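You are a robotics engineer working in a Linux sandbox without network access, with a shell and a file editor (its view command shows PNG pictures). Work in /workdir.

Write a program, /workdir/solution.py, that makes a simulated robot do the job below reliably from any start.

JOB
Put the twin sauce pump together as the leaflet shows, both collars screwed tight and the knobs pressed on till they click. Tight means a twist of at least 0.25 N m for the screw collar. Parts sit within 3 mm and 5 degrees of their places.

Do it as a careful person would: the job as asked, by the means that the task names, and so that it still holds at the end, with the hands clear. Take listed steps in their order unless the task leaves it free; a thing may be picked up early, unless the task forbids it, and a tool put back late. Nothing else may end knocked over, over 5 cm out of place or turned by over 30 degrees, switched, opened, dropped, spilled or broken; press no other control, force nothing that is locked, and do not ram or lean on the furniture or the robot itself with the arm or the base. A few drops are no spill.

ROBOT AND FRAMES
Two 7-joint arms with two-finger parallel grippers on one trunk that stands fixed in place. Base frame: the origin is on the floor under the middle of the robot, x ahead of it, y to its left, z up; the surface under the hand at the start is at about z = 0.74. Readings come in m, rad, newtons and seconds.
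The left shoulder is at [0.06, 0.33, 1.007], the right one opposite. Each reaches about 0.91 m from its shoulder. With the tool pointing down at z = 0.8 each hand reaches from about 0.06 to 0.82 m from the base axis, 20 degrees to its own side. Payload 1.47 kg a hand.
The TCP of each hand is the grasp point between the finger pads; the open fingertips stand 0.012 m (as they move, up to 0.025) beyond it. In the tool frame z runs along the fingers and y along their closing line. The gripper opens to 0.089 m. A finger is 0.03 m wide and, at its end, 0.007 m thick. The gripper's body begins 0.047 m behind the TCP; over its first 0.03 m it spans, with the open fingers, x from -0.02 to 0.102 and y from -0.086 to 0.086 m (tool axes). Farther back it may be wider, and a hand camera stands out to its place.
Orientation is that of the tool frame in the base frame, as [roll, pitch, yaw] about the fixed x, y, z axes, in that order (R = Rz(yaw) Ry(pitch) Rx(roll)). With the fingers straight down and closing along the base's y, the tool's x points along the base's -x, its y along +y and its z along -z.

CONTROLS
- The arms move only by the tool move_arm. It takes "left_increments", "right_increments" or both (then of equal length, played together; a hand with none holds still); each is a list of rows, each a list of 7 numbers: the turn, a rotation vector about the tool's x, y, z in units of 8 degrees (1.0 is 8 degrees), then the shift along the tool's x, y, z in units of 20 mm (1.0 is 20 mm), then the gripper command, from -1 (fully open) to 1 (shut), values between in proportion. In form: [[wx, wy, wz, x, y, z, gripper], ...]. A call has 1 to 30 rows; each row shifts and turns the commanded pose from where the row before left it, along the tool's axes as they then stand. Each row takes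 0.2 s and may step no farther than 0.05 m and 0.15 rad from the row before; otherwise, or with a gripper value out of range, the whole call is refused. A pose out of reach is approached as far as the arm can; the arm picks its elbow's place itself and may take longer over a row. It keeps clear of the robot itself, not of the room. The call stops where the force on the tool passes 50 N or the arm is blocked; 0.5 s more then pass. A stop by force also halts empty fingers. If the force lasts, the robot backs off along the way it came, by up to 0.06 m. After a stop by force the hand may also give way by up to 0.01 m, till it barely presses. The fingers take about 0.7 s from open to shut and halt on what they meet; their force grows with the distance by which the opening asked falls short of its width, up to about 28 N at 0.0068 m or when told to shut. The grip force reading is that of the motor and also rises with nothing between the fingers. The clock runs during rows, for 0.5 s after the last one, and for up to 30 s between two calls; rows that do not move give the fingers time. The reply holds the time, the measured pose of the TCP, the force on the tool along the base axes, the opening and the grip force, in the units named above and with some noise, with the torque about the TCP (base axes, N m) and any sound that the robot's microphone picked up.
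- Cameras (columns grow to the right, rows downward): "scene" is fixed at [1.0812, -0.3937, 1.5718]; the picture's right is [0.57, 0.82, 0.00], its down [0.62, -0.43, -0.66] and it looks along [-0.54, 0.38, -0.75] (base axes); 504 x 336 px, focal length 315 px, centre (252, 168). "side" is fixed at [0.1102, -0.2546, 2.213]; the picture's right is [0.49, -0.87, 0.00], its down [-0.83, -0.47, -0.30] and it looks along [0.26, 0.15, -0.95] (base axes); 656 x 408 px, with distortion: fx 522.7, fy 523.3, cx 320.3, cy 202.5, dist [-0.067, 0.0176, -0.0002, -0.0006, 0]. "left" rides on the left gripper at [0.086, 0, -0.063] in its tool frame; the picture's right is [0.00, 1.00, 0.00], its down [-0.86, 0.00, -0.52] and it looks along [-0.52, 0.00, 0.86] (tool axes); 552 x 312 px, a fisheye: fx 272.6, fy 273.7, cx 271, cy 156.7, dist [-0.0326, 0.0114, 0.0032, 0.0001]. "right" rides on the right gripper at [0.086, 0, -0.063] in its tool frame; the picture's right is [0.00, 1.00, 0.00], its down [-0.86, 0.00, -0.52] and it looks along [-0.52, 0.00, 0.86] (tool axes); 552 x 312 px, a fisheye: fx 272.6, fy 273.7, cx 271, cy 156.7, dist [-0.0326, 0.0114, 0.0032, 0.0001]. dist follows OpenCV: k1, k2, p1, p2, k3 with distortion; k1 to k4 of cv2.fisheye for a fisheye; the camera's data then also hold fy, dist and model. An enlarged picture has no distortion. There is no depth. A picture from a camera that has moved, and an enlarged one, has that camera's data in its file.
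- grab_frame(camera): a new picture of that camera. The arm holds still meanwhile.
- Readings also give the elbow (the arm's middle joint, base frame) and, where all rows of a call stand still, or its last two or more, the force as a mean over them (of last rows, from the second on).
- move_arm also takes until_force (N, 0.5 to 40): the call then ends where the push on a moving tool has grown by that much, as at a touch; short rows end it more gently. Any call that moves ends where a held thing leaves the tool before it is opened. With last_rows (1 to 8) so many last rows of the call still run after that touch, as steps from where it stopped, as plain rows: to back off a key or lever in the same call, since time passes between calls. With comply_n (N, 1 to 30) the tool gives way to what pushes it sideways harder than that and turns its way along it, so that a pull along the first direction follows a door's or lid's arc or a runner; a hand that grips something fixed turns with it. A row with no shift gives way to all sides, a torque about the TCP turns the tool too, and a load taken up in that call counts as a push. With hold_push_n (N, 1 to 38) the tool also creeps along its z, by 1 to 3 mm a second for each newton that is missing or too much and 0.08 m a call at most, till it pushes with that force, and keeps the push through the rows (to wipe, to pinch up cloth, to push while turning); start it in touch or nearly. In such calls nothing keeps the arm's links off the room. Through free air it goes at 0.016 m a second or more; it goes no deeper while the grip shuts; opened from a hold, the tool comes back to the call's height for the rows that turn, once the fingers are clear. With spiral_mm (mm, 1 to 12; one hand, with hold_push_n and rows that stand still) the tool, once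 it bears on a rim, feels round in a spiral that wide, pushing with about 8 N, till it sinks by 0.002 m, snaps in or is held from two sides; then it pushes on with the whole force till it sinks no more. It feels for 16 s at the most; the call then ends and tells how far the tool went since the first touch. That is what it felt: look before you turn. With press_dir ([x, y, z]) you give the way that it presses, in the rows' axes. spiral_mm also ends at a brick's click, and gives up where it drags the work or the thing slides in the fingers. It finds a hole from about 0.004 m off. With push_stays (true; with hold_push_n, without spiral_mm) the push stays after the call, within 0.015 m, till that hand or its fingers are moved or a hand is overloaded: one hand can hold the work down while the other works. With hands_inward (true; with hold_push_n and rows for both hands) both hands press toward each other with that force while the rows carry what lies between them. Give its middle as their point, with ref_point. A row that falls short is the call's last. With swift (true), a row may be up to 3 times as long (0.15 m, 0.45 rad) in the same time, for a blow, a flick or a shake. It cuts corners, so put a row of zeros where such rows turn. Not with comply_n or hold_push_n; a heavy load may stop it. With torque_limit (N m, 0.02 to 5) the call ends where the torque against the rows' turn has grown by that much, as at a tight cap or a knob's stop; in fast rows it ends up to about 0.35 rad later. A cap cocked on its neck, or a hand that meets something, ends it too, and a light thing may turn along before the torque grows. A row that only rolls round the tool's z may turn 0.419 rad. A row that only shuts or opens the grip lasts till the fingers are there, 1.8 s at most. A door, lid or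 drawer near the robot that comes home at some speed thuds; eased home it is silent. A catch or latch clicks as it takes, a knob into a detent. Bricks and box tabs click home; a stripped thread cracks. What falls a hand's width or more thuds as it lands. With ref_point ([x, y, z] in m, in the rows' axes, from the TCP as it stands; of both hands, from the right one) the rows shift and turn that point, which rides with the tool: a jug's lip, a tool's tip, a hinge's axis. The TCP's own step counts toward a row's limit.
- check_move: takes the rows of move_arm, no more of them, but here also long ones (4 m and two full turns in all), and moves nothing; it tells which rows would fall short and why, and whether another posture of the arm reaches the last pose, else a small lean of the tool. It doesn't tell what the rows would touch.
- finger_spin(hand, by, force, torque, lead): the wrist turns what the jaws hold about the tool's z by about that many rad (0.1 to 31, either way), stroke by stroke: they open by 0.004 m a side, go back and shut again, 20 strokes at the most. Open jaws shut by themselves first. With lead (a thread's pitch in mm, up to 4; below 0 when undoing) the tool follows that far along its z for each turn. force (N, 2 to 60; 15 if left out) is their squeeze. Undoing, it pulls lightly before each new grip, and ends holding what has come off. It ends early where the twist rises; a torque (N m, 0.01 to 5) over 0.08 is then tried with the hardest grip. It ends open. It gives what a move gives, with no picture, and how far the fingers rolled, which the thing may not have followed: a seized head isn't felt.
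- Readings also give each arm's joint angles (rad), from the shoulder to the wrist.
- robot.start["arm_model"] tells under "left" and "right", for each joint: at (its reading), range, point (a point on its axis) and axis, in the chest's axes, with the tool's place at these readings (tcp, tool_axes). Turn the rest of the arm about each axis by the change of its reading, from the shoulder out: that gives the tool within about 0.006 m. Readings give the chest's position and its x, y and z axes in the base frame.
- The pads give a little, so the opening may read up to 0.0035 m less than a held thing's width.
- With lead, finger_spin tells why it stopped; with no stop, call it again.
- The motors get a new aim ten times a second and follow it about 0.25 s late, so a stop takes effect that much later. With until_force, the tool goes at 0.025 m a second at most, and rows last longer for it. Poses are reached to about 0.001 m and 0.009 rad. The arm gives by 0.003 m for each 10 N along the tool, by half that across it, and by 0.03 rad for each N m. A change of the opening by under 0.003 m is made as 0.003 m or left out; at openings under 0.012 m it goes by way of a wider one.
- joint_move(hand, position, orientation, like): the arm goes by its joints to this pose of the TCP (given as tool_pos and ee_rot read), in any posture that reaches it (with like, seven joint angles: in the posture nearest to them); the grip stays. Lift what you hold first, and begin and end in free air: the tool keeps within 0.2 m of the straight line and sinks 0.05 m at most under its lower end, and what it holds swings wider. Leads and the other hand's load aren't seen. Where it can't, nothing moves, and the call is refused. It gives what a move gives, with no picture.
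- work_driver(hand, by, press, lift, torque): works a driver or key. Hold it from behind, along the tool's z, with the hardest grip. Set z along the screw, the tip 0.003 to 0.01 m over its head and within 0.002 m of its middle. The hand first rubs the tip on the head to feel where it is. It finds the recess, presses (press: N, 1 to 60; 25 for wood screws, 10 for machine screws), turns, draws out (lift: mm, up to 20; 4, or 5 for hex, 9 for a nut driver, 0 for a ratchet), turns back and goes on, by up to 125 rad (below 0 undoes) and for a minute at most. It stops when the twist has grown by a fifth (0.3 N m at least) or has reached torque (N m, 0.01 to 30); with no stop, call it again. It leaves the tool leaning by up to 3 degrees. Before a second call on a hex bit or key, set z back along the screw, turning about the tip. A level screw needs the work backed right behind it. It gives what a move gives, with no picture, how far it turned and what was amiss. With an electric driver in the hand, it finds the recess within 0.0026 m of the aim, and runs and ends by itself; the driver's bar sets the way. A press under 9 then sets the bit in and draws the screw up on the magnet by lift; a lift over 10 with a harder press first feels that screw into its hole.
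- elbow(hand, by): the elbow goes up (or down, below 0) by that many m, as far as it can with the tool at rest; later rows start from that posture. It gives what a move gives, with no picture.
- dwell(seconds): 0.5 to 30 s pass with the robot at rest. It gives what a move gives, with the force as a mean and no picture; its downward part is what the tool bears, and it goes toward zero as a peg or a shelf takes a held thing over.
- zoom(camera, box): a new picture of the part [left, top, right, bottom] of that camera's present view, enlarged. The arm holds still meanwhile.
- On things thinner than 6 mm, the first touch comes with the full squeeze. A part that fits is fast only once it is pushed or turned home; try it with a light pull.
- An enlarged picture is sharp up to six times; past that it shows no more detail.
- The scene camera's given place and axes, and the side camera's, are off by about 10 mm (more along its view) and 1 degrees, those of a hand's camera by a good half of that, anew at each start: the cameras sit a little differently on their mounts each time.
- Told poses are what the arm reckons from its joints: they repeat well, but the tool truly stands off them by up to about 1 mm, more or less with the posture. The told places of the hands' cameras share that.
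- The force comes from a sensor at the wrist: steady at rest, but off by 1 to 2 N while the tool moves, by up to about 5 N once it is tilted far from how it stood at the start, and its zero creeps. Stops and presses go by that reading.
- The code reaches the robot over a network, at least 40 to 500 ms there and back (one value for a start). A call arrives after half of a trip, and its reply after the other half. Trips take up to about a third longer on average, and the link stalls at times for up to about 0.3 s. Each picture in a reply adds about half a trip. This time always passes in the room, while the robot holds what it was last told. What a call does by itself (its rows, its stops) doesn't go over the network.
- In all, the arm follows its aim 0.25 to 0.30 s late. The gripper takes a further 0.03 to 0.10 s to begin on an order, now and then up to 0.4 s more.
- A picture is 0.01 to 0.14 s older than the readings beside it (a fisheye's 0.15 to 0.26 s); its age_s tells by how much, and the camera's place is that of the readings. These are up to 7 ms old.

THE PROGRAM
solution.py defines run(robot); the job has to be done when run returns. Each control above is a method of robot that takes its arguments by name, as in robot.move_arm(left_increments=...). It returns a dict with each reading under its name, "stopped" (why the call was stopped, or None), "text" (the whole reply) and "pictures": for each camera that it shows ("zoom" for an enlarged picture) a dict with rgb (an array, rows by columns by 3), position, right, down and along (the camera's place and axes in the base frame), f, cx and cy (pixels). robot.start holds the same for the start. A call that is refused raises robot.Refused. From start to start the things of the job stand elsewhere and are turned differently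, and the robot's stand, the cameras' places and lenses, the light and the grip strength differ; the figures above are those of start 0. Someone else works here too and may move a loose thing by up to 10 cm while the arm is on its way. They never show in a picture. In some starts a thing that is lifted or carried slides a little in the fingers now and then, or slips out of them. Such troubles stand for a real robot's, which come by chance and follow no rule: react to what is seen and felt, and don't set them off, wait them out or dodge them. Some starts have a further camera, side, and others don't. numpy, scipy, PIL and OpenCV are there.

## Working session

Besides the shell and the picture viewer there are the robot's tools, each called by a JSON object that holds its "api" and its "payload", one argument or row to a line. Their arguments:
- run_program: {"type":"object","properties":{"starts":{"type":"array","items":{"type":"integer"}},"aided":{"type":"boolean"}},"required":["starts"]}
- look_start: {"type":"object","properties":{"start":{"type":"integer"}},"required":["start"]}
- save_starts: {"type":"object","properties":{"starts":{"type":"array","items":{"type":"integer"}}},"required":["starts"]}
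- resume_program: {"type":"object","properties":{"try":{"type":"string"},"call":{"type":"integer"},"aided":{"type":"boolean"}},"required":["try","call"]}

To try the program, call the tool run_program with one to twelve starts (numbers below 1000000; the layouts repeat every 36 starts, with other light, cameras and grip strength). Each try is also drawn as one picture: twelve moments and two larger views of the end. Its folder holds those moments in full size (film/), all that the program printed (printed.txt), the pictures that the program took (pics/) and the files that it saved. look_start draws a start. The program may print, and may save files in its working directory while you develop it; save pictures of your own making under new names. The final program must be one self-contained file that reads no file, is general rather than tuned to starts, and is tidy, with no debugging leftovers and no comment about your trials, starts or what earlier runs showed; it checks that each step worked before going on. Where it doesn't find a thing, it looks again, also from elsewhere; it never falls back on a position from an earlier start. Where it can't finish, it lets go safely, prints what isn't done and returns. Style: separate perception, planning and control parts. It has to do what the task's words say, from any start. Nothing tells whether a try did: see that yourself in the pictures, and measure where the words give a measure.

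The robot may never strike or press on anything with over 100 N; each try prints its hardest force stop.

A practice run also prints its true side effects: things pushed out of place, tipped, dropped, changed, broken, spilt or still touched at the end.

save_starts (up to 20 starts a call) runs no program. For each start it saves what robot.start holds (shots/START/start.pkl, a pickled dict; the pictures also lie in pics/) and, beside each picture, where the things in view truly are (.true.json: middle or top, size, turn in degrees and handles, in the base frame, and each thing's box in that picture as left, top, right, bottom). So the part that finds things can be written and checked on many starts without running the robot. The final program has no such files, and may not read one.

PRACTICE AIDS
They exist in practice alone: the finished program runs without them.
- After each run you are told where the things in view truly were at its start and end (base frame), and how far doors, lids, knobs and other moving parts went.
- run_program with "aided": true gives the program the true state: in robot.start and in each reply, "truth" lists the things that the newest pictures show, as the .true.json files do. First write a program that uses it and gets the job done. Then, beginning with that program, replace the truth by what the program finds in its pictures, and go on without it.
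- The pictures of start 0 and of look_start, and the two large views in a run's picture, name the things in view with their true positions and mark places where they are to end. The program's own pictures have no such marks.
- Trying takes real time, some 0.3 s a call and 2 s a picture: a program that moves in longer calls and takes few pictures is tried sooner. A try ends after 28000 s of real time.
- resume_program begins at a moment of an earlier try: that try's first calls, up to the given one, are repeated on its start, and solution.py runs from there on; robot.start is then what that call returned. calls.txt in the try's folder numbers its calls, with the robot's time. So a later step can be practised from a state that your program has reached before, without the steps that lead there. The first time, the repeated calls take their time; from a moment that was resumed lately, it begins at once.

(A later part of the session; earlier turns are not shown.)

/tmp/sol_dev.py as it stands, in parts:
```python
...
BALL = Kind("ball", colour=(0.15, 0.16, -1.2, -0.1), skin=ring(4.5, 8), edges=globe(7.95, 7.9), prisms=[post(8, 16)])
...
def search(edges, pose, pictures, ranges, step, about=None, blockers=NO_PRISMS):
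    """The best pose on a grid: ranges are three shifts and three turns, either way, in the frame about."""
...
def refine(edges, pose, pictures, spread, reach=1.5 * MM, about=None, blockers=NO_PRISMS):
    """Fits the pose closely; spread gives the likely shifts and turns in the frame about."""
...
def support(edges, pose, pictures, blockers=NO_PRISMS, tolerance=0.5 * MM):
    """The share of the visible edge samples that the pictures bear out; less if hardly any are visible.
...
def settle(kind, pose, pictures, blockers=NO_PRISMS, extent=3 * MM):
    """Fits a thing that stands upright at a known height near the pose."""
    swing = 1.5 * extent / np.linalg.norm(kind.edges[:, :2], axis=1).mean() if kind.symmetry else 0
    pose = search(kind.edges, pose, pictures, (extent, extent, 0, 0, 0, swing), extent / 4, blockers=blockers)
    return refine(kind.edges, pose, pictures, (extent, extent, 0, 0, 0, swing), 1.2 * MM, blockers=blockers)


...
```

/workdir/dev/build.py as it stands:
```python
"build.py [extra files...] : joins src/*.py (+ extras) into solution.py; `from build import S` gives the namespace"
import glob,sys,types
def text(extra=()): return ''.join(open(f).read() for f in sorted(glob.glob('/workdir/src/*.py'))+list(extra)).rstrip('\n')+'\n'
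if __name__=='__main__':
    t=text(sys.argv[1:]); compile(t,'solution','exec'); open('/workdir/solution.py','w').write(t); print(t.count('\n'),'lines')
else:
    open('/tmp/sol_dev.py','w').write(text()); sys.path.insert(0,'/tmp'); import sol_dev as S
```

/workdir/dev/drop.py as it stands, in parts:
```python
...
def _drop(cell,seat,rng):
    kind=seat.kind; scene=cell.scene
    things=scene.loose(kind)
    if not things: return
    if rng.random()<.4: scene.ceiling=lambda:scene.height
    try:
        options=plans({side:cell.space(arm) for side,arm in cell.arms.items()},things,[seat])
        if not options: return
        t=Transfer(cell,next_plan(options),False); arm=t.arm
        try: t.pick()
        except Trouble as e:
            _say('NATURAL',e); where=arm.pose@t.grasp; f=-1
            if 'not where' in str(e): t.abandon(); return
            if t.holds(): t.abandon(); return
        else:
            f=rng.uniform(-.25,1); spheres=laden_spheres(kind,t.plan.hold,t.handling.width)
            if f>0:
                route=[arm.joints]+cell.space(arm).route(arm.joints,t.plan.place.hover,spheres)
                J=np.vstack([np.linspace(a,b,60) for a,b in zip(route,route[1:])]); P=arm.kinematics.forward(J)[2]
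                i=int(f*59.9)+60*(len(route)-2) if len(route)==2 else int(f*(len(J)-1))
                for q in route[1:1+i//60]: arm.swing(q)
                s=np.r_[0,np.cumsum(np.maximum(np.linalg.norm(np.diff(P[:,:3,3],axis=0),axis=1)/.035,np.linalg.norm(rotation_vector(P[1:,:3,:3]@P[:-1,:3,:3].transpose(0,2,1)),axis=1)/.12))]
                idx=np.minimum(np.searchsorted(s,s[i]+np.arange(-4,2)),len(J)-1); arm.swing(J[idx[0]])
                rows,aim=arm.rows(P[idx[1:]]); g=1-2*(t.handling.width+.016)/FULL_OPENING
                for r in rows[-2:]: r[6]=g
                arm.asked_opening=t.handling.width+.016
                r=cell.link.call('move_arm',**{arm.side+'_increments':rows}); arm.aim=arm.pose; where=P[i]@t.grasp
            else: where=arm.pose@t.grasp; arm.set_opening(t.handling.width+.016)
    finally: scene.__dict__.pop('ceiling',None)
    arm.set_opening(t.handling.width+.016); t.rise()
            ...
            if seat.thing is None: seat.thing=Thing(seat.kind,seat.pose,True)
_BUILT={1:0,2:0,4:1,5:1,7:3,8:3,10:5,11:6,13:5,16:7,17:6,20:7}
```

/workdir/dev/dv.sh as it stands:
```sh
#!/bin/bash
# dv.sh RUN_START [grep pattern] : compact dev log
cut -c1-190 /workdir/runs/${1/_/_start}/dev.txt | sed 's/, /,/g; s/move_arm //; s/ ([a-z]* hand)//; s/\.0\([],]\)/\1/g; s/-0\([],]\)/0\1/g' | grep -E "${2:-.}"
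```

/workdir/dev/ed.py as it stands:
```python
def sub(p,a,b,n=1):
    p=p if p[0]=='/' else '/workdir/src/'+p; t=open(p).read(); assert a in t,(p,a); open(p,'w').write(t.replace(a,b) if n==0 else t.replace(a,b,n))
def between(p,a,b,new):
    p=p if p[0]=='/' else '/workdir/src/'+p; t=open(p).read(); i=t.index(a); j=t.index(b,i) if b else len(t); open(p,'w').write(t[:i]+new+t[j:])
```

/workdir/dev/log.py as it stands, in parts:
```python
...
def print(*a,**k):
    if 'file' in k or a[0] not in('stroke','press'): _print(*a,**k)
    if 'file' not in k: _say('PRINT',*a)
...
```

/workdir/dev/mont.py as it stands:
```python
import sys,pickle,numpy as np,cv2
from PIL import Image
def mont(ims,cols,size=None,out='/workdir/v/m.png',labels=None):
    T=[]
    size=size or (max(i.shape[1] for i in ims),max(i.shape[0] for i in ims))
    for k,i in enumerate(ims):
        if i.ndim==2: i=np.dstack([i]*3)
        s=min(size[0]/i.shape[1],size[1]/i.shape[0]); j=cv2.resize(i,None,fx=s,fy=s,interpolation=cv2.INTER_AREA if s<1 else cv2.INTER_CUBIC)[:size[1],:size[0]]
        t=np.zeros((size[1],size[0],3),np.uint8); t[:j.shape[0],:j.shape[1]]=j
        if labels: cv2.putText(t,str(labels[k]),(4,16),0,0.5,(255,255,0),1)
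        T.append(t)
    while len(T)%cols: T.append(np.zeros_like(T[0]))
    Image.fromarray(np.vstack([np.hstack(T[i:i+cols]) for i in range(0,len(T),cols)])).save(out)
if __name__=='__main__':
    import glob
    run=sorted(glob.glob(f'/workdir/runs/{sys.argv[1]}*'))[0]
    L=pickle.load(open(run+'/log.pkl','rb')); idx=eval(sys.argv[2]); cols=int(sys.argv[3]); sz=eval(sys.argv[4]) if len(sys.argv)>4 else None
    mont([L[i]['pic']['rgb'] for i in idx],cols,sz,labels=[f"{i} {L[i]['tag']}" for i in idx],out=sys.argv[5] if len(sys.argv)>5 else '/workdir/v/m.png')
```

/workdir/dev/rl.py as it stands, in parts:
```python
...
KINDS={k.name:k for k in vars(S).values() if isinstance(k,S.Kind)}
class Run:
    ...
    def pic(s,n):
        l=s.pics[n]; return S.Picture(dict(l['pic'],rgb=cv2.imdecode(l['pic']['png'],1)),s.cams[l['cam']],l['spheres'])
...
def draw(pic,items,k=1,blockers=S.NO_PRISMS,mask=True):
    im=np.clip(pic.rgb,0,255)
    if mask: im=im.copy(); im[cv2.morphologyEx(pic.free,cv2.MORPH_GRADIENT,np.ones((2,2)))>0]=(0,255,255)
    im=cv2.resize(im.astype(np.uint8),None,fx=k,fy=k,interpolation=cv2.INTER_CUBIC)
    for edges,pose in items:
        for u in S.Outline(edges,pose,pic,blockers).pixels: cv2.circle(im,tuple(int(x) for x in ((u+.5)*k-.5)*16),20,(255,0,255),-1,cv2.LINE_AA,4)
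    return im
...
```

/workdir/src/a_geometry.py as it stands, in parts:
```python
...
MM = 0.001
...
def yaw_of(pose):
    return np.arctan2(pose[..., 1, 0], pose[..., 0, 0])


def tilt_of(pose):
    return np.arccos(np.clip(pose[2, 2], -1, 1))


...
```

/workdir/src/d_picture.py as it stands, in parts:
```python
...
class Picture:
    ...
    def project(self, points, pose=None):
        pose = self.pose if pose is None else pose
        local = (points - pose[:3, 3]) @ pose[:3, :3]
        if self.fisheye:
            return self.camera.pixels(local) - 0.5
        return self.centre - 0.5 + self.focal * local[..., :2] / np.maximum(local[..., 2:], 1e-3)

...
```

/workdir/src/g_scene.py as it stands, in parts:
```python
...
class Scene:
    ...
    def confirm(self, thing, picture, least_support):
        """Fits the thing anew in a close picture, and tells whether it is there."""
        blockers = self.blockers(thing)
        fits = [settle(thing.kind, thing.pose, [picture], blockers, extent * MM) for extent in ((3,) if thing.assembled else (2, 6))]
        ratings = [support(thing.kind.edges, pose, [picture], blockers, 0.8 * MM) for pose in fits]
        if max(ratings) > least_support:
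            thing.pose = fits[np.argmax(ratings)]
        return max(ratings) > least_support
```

{"api": "run_program", "payload": {
  "starts": [1,11],
  "aided": true
}}

```text
start 1: the program ran to its end; ended at 755 s after 429 calls; force stops 0; side effects: none; picture: runs/021_start1/film.png
truly, at the start (base frame, m): pump stand middle [0.553, -0.01, 0.762], turned -87.0 degrees; drip tray middle [0.372, -0.038, 0.749], turned -84.0 degrees; red tub middle [0.62, -0.25, 0.787], turned -87.0 degrees; spout lid middle [0.678, 0.335, 0.756], turned -70.0 degrees; pump barrel middle [0.394, 0.456, 0.794], turned -12.0 degrees; valve ball middle [0.391, 0.18, 0.768], turned -96.0 degrees; spring middle [0.478, 0.329, 0.758], turned 65.0 degrees; plunger middle [0.347, 0.118, 0.777], turned -5.0 degrees; brown tub middle [0.656, 0.186, 0.787], turned -85.0 degrees; spout lid middle [0.577, -0.445, 0.756], turned -176.0 degrees; pump barrel middle [0.78, -0.333, 0.794], turned 91.0 degrees; valve ball middle [0.392, -0.193, 0.768], turned -90.0 degrees; spring middle [0.339, -0.256, 0.758], turned -122.0 degrees; plunger middle [0.448, -0.426, 0.777], turned 135.0 degrees; screw collar middle [0.487, 0.181, 0.748], turned -83.0 degrees; push knob middle [0.57, 0.165, 0.749], turned 152.0 degrees
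truly, at the end (base frame, m): pump stand middle [0.553, -0.01, 0.762], turned -87.0 degrees; drip tray middle [0.457, -0.01, 0.766], turned 70.0 degrees; red tub middle [0.62, -0.247, 0.787], turned -88.0 degrees; spout lid middle [0.662, 0.028, 0.779], turned 93.0 degrees; pump barrel middle [0.412, 0.46, 0.755], turned 19.0 degrees; valve ball middle [0.169, -0.02, 0.054], turned -93.0 degrees; spring middle [0.478, 0.329, 0.758], turned 74.0 degrees; plunger middle [0.417, 0.091, 0.777], turned 43.0 degrees; brown tub middle [0.65, 0.181, 0.787], turned -113.0 degrees; spout lid middle [0.623, -0.423, 0.756], turned -177.0 degrees; pump barrel middle [0.586, 0.058, 0.806], turned 164.0 degrees; valve ball middle [0.679, -0.157, 0.748], turned -51.0 degrees; spring middle [0.53, -0.159, 0.75], turned 179.0 degrees; plunger middle [0.584, -0.048, 0.778], turned 38.0 degrees; screw collar middle [0.558, 0.207, 0.748], turned 94.0 degrees; push knob middle [0.568, 0.163, 0.749], turned 150.0 degrees

start 11: the program ran to its end; ended at 827 s after 477 calls; force stops 0; side effects: pm ball0 on the floor; pm ball1 on the floor; picture: runs/021_start11/film.png
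truly, at the start (base frame, m): pump stand middle [0.625, -0.094, 0.762], turned -90.0 degrees; drip tray middle [0.416, -0.12, 0.749], turned -86.0 degrees; red tub middle [0.698, -0.29, 0.787], turned 86.0 degrees; spout lid middle [0.75, 0.335, 0.756], turned -117.0 degrees; pump barrel middle [0.44, 0.166, 0.794], turned 18.0 degrees; valve ball middle [0.4, 0.123, 0.768], turned -91.0 degrees; spring middle [0.543, 0.08, 0.758], turned -76.0 degrees; plunger middle [0.545, 0.25, 0.777], turned -106.0 degrees; brown tub middle [0.678, 0.179, 0.787], turned -86.0 degrees; spout lid middle [0.688, -0.459, 0.756], turned -12.0 degrees; pump barrel middle [0.486, -0.279, 0.794], turned -121.0 degrees; valve ball middle [0.435, -0.265, 0.768], turned -90.0 degrees; spring middle [0.59, -0.401, 0.758], turned 145.0 degrees; plunger middle [0.488, -0.339, 0.777], turned 80.0 degrees; screw collar middle [0.451, 0.057, 0.748], turned -68.0 degrees; push knob middle [0.726, 0.066, 0.749], turned -95.0 degrees
truly, at the end (base frame, m): pump stand middle [0.625, -0.094, 0.762], turned -90.0 degrees; drip tray middle [0.561, -0.096, 0.761], turned 91.0 degrees; red tub middle [0.668, -0.035, 0.799], turned 90.0 degrees; spout lid middle [0.634, -0.156, 0.857], turned -89.0 degrees; pump barrel middle [0.566, 0.058, 0.755], turned -86.0 degrees; valve ball middle [2.487, -0.154, 0.008], turned -102.0 degrees; spring middle [0.544, 0.087, 0.758], turned -64.0 degrees; plunger middle [0.684, -0.079, 0.858], turned -12.0 degrees; brown tub middle [0.667, -0.155, 0.799], turned -179.0 degrees; spout lid middle [0.635, -0.035, 0.857], turned -90.0 degrees; pump barrel middle [0.667, -0.034, 0.823], turned 119.0 degrees; valve ball middle [0.659, -3.444, 0.008], turned 49.0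 degrees; spring middle [0.668, -0.193, 0.868], turned 84.0 degrees; plunger middle [0.529, -0.363, 0.749], turned -152.0 degrees; screw collar middle [0.452, 0.058, 0.748], turned -70.0 degrees; push knob middle [0.743, 0.072, 0.749], turned -66.0 degrees
Trouble: a free move was stopped: stopped in row 12 (right hand): the held thing left the tool; the commanded pose is now the measured one
```

```bash
cd /workdir/dev; ./dv.sh 021_1 "DROP|NATURAL|TROUBLE|left the|END"; ./dv.sh 021_11 "DROP|NATURAL|TROUBLE|Trouble|left the|END"; cat > dshow.py <<'E'
from rl import *
import sys
ims=[];L=[]
k=eval(sys.argv[1])
for name in sys.argv[3:]:
    R=Run(name.replace('_','_start'))
    for d in R.log:
        if 'drop' in d and d['pics'] and __import__('re').search(sys.argv[2],d['drop']):
            ims.append(draw(R.pic(d['pics'][min(k,len(d['pics'])-1)]),[],mask=False)); L.append(f"{name} {d['n']} {d['drop']}")
mont(ims,6,(300,300),labels=L)
E
python3 dshow.py 1 . 021_1 021_11
```

```text
[85] TROUBLE was refused: row 1 steps farther than a row can; nothing moved
[91] NATURAL the red tub is not where it was
[101] TROUBLE was refused: row 5 steps farther than a row can; nothing moved
[126] DROP lid f 0.78 [630.6,107.9,148.7]
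[152] DROP lid f 0.44 [626.6,-305.5,142.8]
[176] DROP barrel f 0.69 [592.8,51.1,194.6]
[200] DROP barrel f 0.16 [462.2,404.1,151.9]
[224] DROP ball f 0.13 [428,-166.1,131]
[249] DROP ball f -0.08 [393,179.7,110.8]
[276] DROP spring f 0.00 [477.5,329.4,111.4]
[300] DROP spring f 0.69 [538.6,-136.7,166.6]
[310] TROUBLE was refused: row 2 steps farther than a row can; nothing moved
[336] DROP plunger f 0.95 [600.1,-84,186.6]
[360] DROP collar f 0.43 [553.8,122.3,125.5]
[385] DROP collar f -0.05 [479.6,-289,49.7]
[392] NATURAL a free move was stopped: stopped in row 1: the force on the tool changed by as much as was asked; the commanded pose now lies on the row's line,as far along as the
[405] DROP knob f -1.00 [570.7,162.8,49.9]
[412] NATURAL a free move was stopped: stopped in row 3: the force on the tool changed by as much as was asked; the commanded pose now lies on the row's line,as far along as th
[426] DROP knob f -1.00 [701.9,-144.6,7.3]
[426] END wall 802 cpu 107 clock 755.0
[152]    right STOP row 12: the held thing left the tool [] ([695.1,-426.7,911.5],[0.7,0.7,1.4],[-0.13,0.12,0.01],6.8)
[152] PRINT Trouble: a free move was stopped: stopped in row 12: the held thing left the tool; the commanded pose is now the measured one
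[249] DROP barrel f 0.37 [547.4,64.2,150]
[271] DROP ball f -0.21 [400.5,123.3,111.5]
[294] DROP ball f 0.91 [654.4,-164.6,181.6]
[300] NATURAL a free move was stopped: stopped in row 3: the force on the tool changed by as much as was asked; the commanded pose now lies on the row's line,as far along as th
[314] DROP spring f -1.00 [542.6,86.1,8.7]
[337] DROP spring f 0.94 [667.3,-168.9,184.5]
[362] DROP plunger f 0.21 [547,-297.5,132.3]
[386] DROP plunger f 0.58 [666.5,-155.2,213.7]
[409] DROP collar f -0.08 [450.7,55.9,50]
[433] DROP collar f 0.59 [654.3,-219.5,158.5]
[439] NATURAL a free move was stopped: stopped in row 3: the force on the tool changed by as much as was asked; the commanded pose now lies on the row's line,as far along as th
[453] DROP knob f -1.00 [529.1,-404.4,4.2]
[477] DROP knob f 0.44 [726,66.5,135.9]
[477] END wall 893 cpu 120 clock 826.9
```

View /workdir/v/m.png

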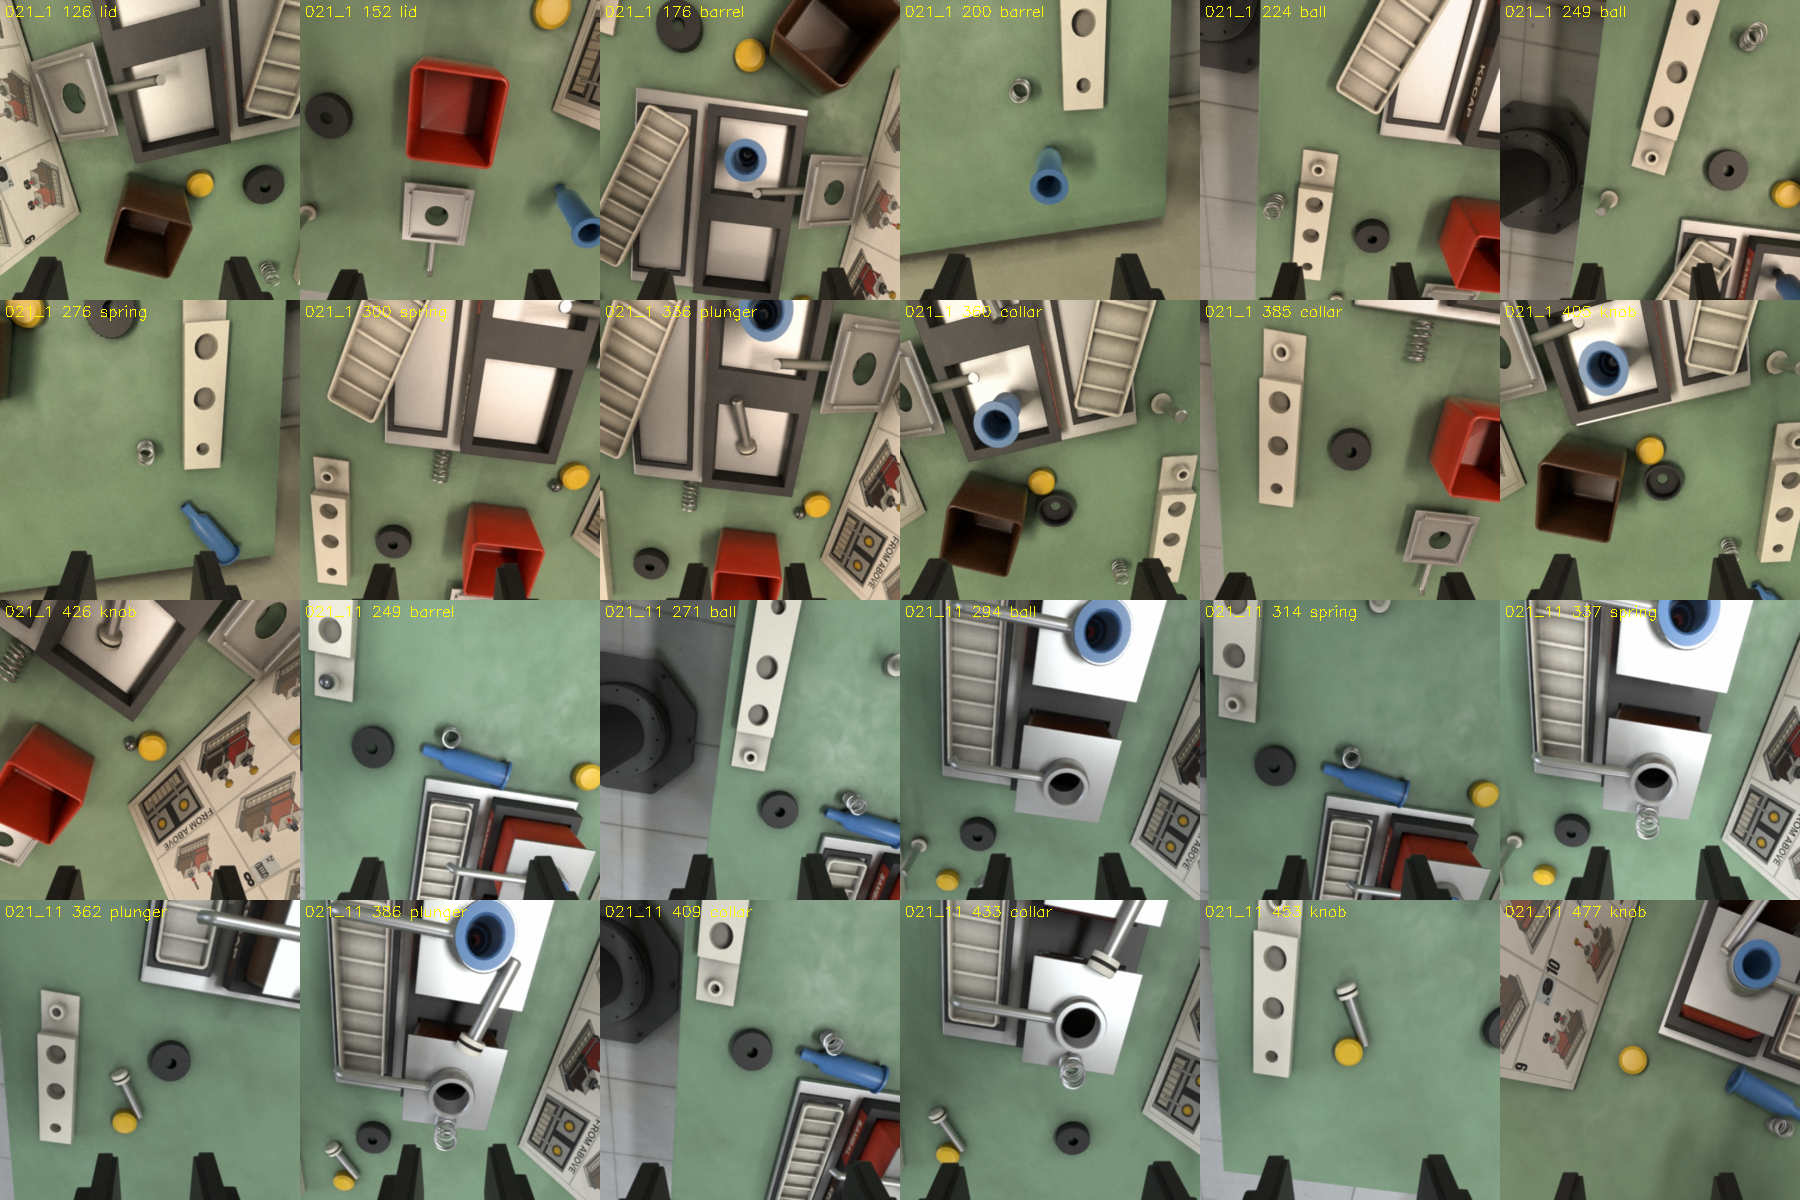

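```bash
cd /workdir/dev; ./dv.sh 021_1 "^\[(7[0-9]|8[0-9]|9[0-9]|10[0-1])\]" | cut -c1-170; python3 - <<'E'
from rl import *
R=Run('021_start1')
ims=[draw(R.pic(n),[],mask=False) for n in (90,91) if n in R.pics]
D={d['n']:d for d in R.log if 'drop' in d}
def crop(R,n,c,r):
    p=R.pic(n); u=p.project(np.array([c]))[0]; h=r*p.focal/np.linalg.norm(p.eye-c)
    M=np.array([[225/h,0,225-u[0]*225/h],[0,225/h,225-u[1]*225/h]]); return cv2.warpAffine(cv2.imdecode(R.pics[n]['pic']['png'],1),M,(450,450),flags=cv2.INTER_CUBIC)
ims+=[crop(R,n,(.623,-.423,.76),.085) for n in D[152]['pics'][:3]]
ims+=[crop(R,n,(.558,.207,.748),.04) for n in D[360]['pics'][:1]]+[crop(R,n,(.53,-.159,.75),.035) for n in D[300]['pics'][:1]]
R=Run('021_start11'); D={d['n']:d for d in R.log if 'drop' in d}
ims+=[crop(R,n,(.566,.058,.755),.065) for n in D[249]['pics'][:1]]+[crop(R,n,(.529,-.363,.749),.05) for n in D[362]['pics'][:1]]
mont(ims,4,(450,450))
E
```

```text
[75] calibrate d[4.1,-5.8,0.8] r[0,0,-0.1] mount d[2.6,-1.9,-1.2] r[0.4,0.2,0.2] sup 0.79
[76] update leaflet[732,-29] red tub[620,-252] brown tub[655,185] rack[390,179] rack[391,-195] drip tray[371,-39] lid[580,-480] lid[708,345] barrel[781,-336] barrel[393,4
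[76] PLAN drip tray right lean 0 cost 0.0/0.7 open 72/63 lift 0.14/0.14 clock 135.9
[80] confirm drip tray True d[2.2,0.5,0] r[0,0,-0.3] sup 1.00
[85] TROUBLE was refused: row 1 steps farther than a row can; nothing moved
[87] PLAN red tub right lean 0 cost 0.0/0.0 open 21/21 lift 0.14/0.09 clock 188.9
[91] confirm red tub False d[0,0,0] r[0,0,0] sup 0.28
[91] NATURAL the red tub is not where it was
[91] PLAN brown tub left lean 0 cost 0.0/0.0 open 21/21 lift 0.14/0.14 clock 195.8
[96] confirm brown tub True d[1.1,0.4,0] r[0,0,-0.1] sup 0.77
[101] TROUBLE was refused: row 5 steps farther than a row can; nothing moved
```

View /workdir/v/m.png

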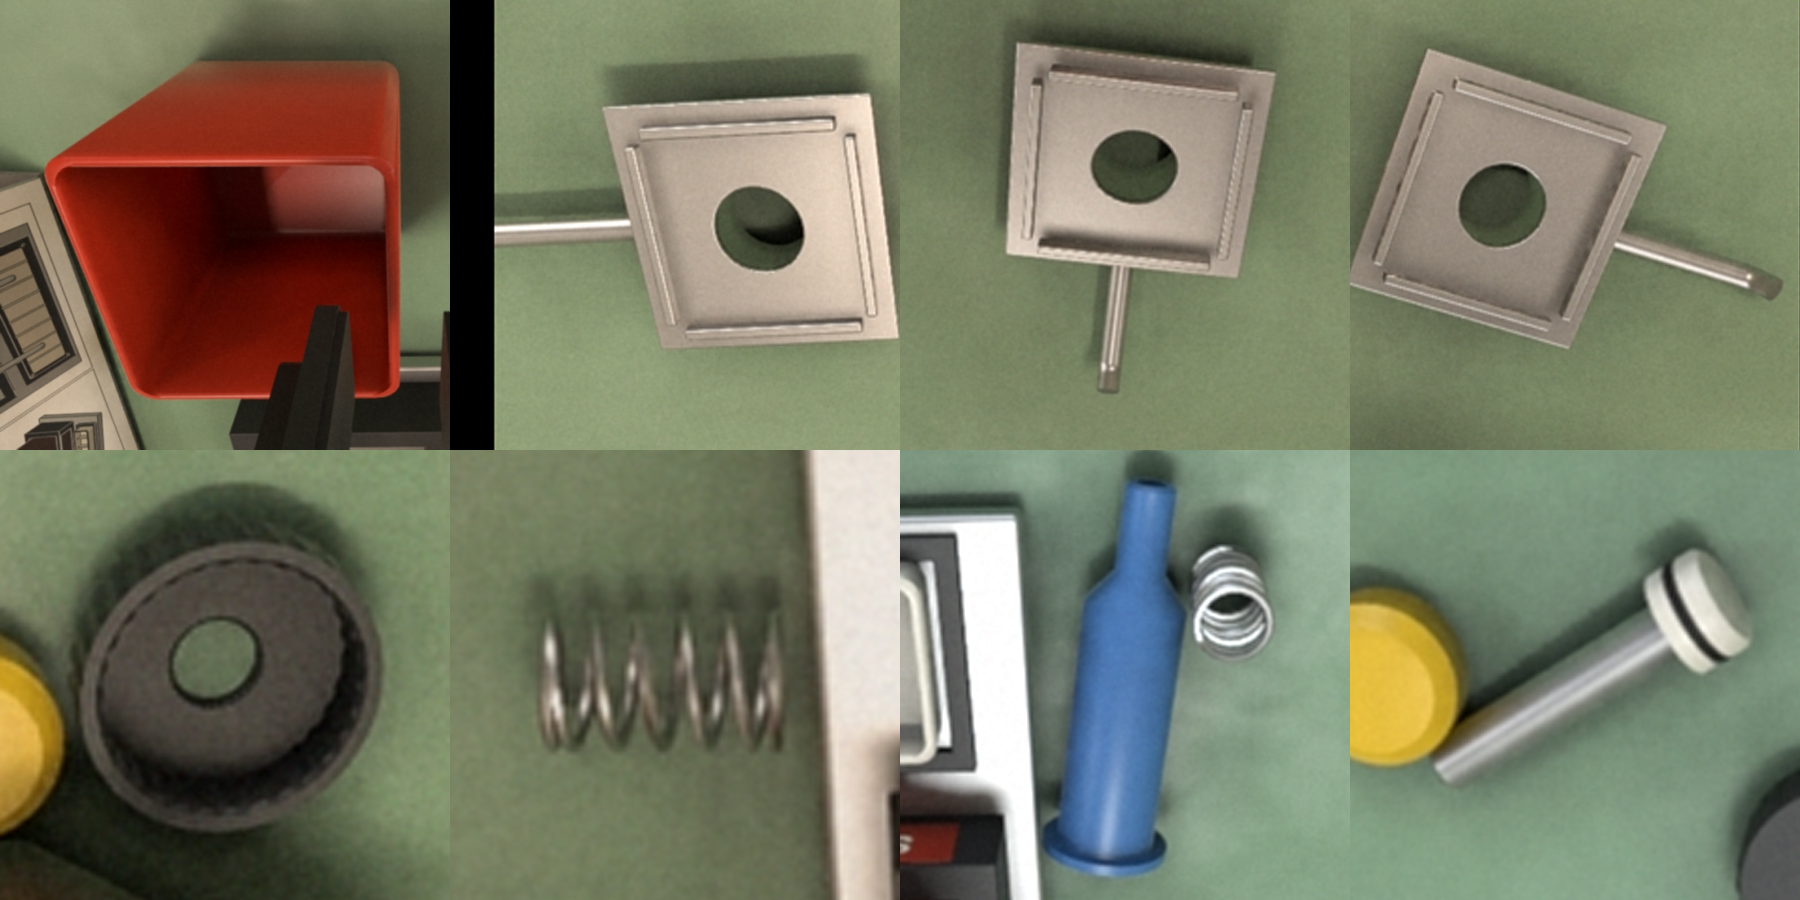

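```bash
cd /workdir/dev; ./dv.sh 021_1 "calibrate|confirm" | head -12; python3 - <<'E'
from rl import *
R=Run('021_start1')
f=[f for f in R.fits if f['n']==91][0]; p=R.pic(91); k=KINDS['red tub']; b=f['blockers']
ims=[draw(p,[(k.edges,f['prior'])],1,b)]
for e in (2,6,10):
    q=S.settle(k,f['prior'],[p],b,e/1000); print(e,((q-f['prior'])[:3,3]*1000).round(1),np.degrees(S.yaw_of(q)),S.support(k.edges,q,[p],b,.0008))
ims.append(draw(p,[(k.edges,q)],1,b))
q=S.refine(k.edges,q,[p],[.005]*3+[.05]*3,.003,blockers=b); print(((q-f['prior'])[:3,3]*1000).round(1),np.degrees(S.tilt_of(q)),S.support(k.edges,q,[p],b,.0008))
ims.append(draw(p,[(k.edges,q)],1,b))
mont(ims,3,(552,552))
for n in (76,80,87,91,96,126):
    for t in R.calls[n]['reply'].get('truth',[]):
        if t['name']=='red tub': print(n,t['centre'],t.get('yaw'))
E
```

```text
[38] calibrate d[-5.1,-3.9,-0.1] r[0,0,0] mount d[2.3,4.4,-1] r[-0.3,0,-0.1] sup 0.88
[75] calibrate d[4.1,-5.8,0.8] r[0,0,-0.1] mount d[2.6,-1.9,-1.2] r[0.4,0.2,0.2] sup 0.79
[80] confirm drip tray True d[2.2,0.5,0] r[0,0,-0.3] sup 1.00
[91] confirm red tub False d[0,0,0] r[0,0,0] sup 0.28
[96] confirm brown tub True d[1.1,0.4,0] r[0,0,-0.1] sup 0.77
[107] confirm lid True d[0,-0.1,0] r[0,0,0.3] sup 0.68
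[131] confirm lid True d[0.1,1.2,0] r[0,0,-0.1] sup 0.68
[156] confirm barrel True d[-0.9,1.3,0] r[0,0,0] sup 0.79
[181] confirm barrel True d[0.9,0.6,0] r[0,0,0] sup 0.74
[205] confirm ball True d[0.7,1.1,0] r[0,0,0] sup 0.93
[228] confirm ball True d[2.6,1.1,0] r[0,0,0] sup 1.00
[255] confirm spring True d[0.3,1.1,0] r[0,0,0] sup 0.90
2 [1.4 1.1 0. ] 92.99938779072298 0.44233439674227243
6 [1.4 1.1 0. ] 92.99241614808297 0.42082665526117896
10 [2.5 0.1 0. ] 92.88231178892046 0.44518644165760946
[1.5 0.6 1.5] 0.1591829974520048 0.8959367052544109
76 [0.62, -0.25, 0.787] -87.0
80 [0.62, -0.25, 0.787] -87.0
87 [0.62, -0.25, 0.787] -87.0
91 [0.62, -0.25, 0.787] -87.0
96 [0.62, -0.25, 0.787] -87.0
126 [0.62, -0.25, 0.787] -87.0
```

View /workdir/v/m.png

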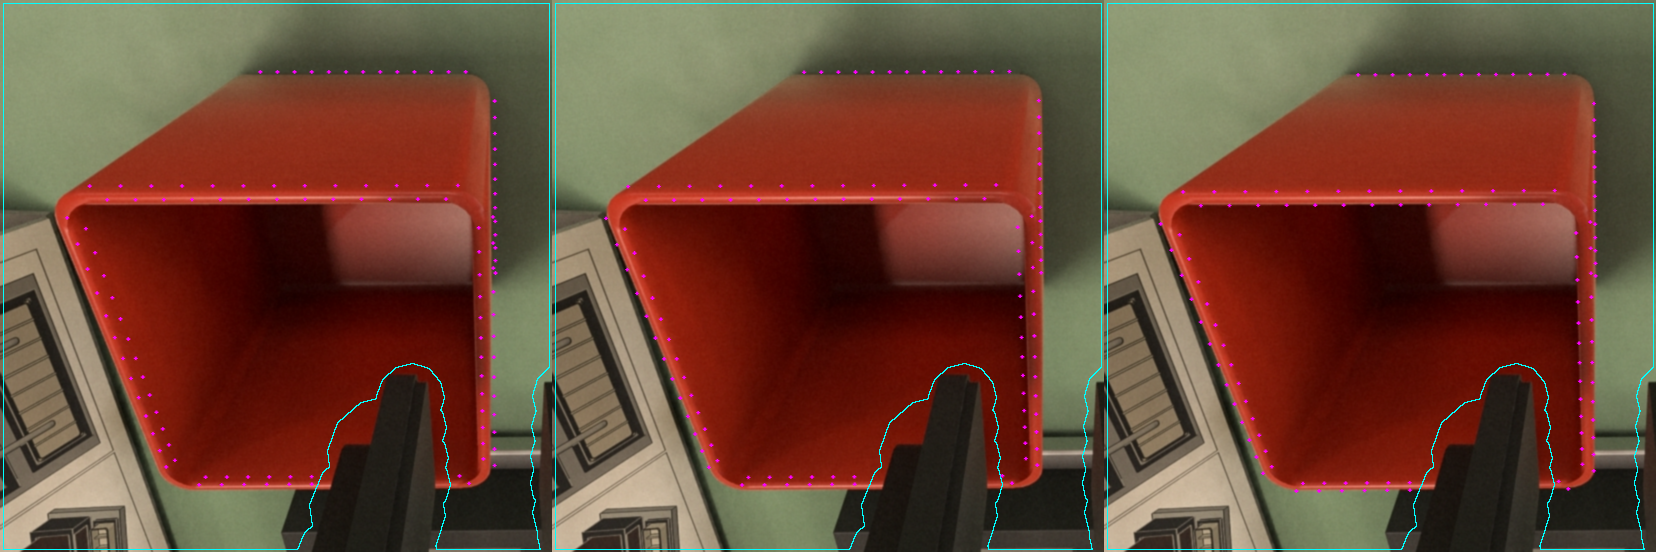

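```bash
cd /workdir/dev; python3 - <<'E'
from ed import *
p='/workdir/dev/drop.py'
sub(p,"J=np.vstack([np.linspace(a,b,60) for","J=np.vstack([np.linspace(a,b,400) for")
sub(p,"i=int(f*59.9)+60*(len(route)-2) if len(route)==2 else int(f*(len(J)-1))","i=int(f*(len(J)-1))")
sub(p,"route[1:1+i//60]","route[1:1+i//400]")
sub(p,"axis=1)/.035,","axis=1)/(.008 if kind is BALL else .03),")
sub(p,"axis=1)/.12))]","axis=1)/.11))]")
sub(p,"if rng.random()<.4:","if rng.random()<.5 or kind is BALL:")
sub(p,"f=rng.uniform(-.25,1)","f=rng.uniform(-.1,1)")
between(p,"_BUILT={",None,"_BUILT={2:0,4:0,5:0,7:1,8:1,14:3,10:3,13:5,16:7,17:6,20:7,19:7}\n")
sub('g_scene.py','''        ratings = [support(thing.kind.edges, pose, [picture], blockers, 0.8 * MM) for pose in fits]
        if max''','''        if not thing.assembled:
            fits = [refine(thing.kind.edges, pose, [picture], (1 * MM, 1 * MM, 0.7 * MM, 0, 0, 0), 2 * MM, blockers=blockers) for pose in fits]
        ratings = [support(thing.kind.edges, pose, [picture], blockers, 0.8 * MM) for pose in fits]
        if max''')
E
python3 build.py log.py drop.py
```

```text
1808 lines
```

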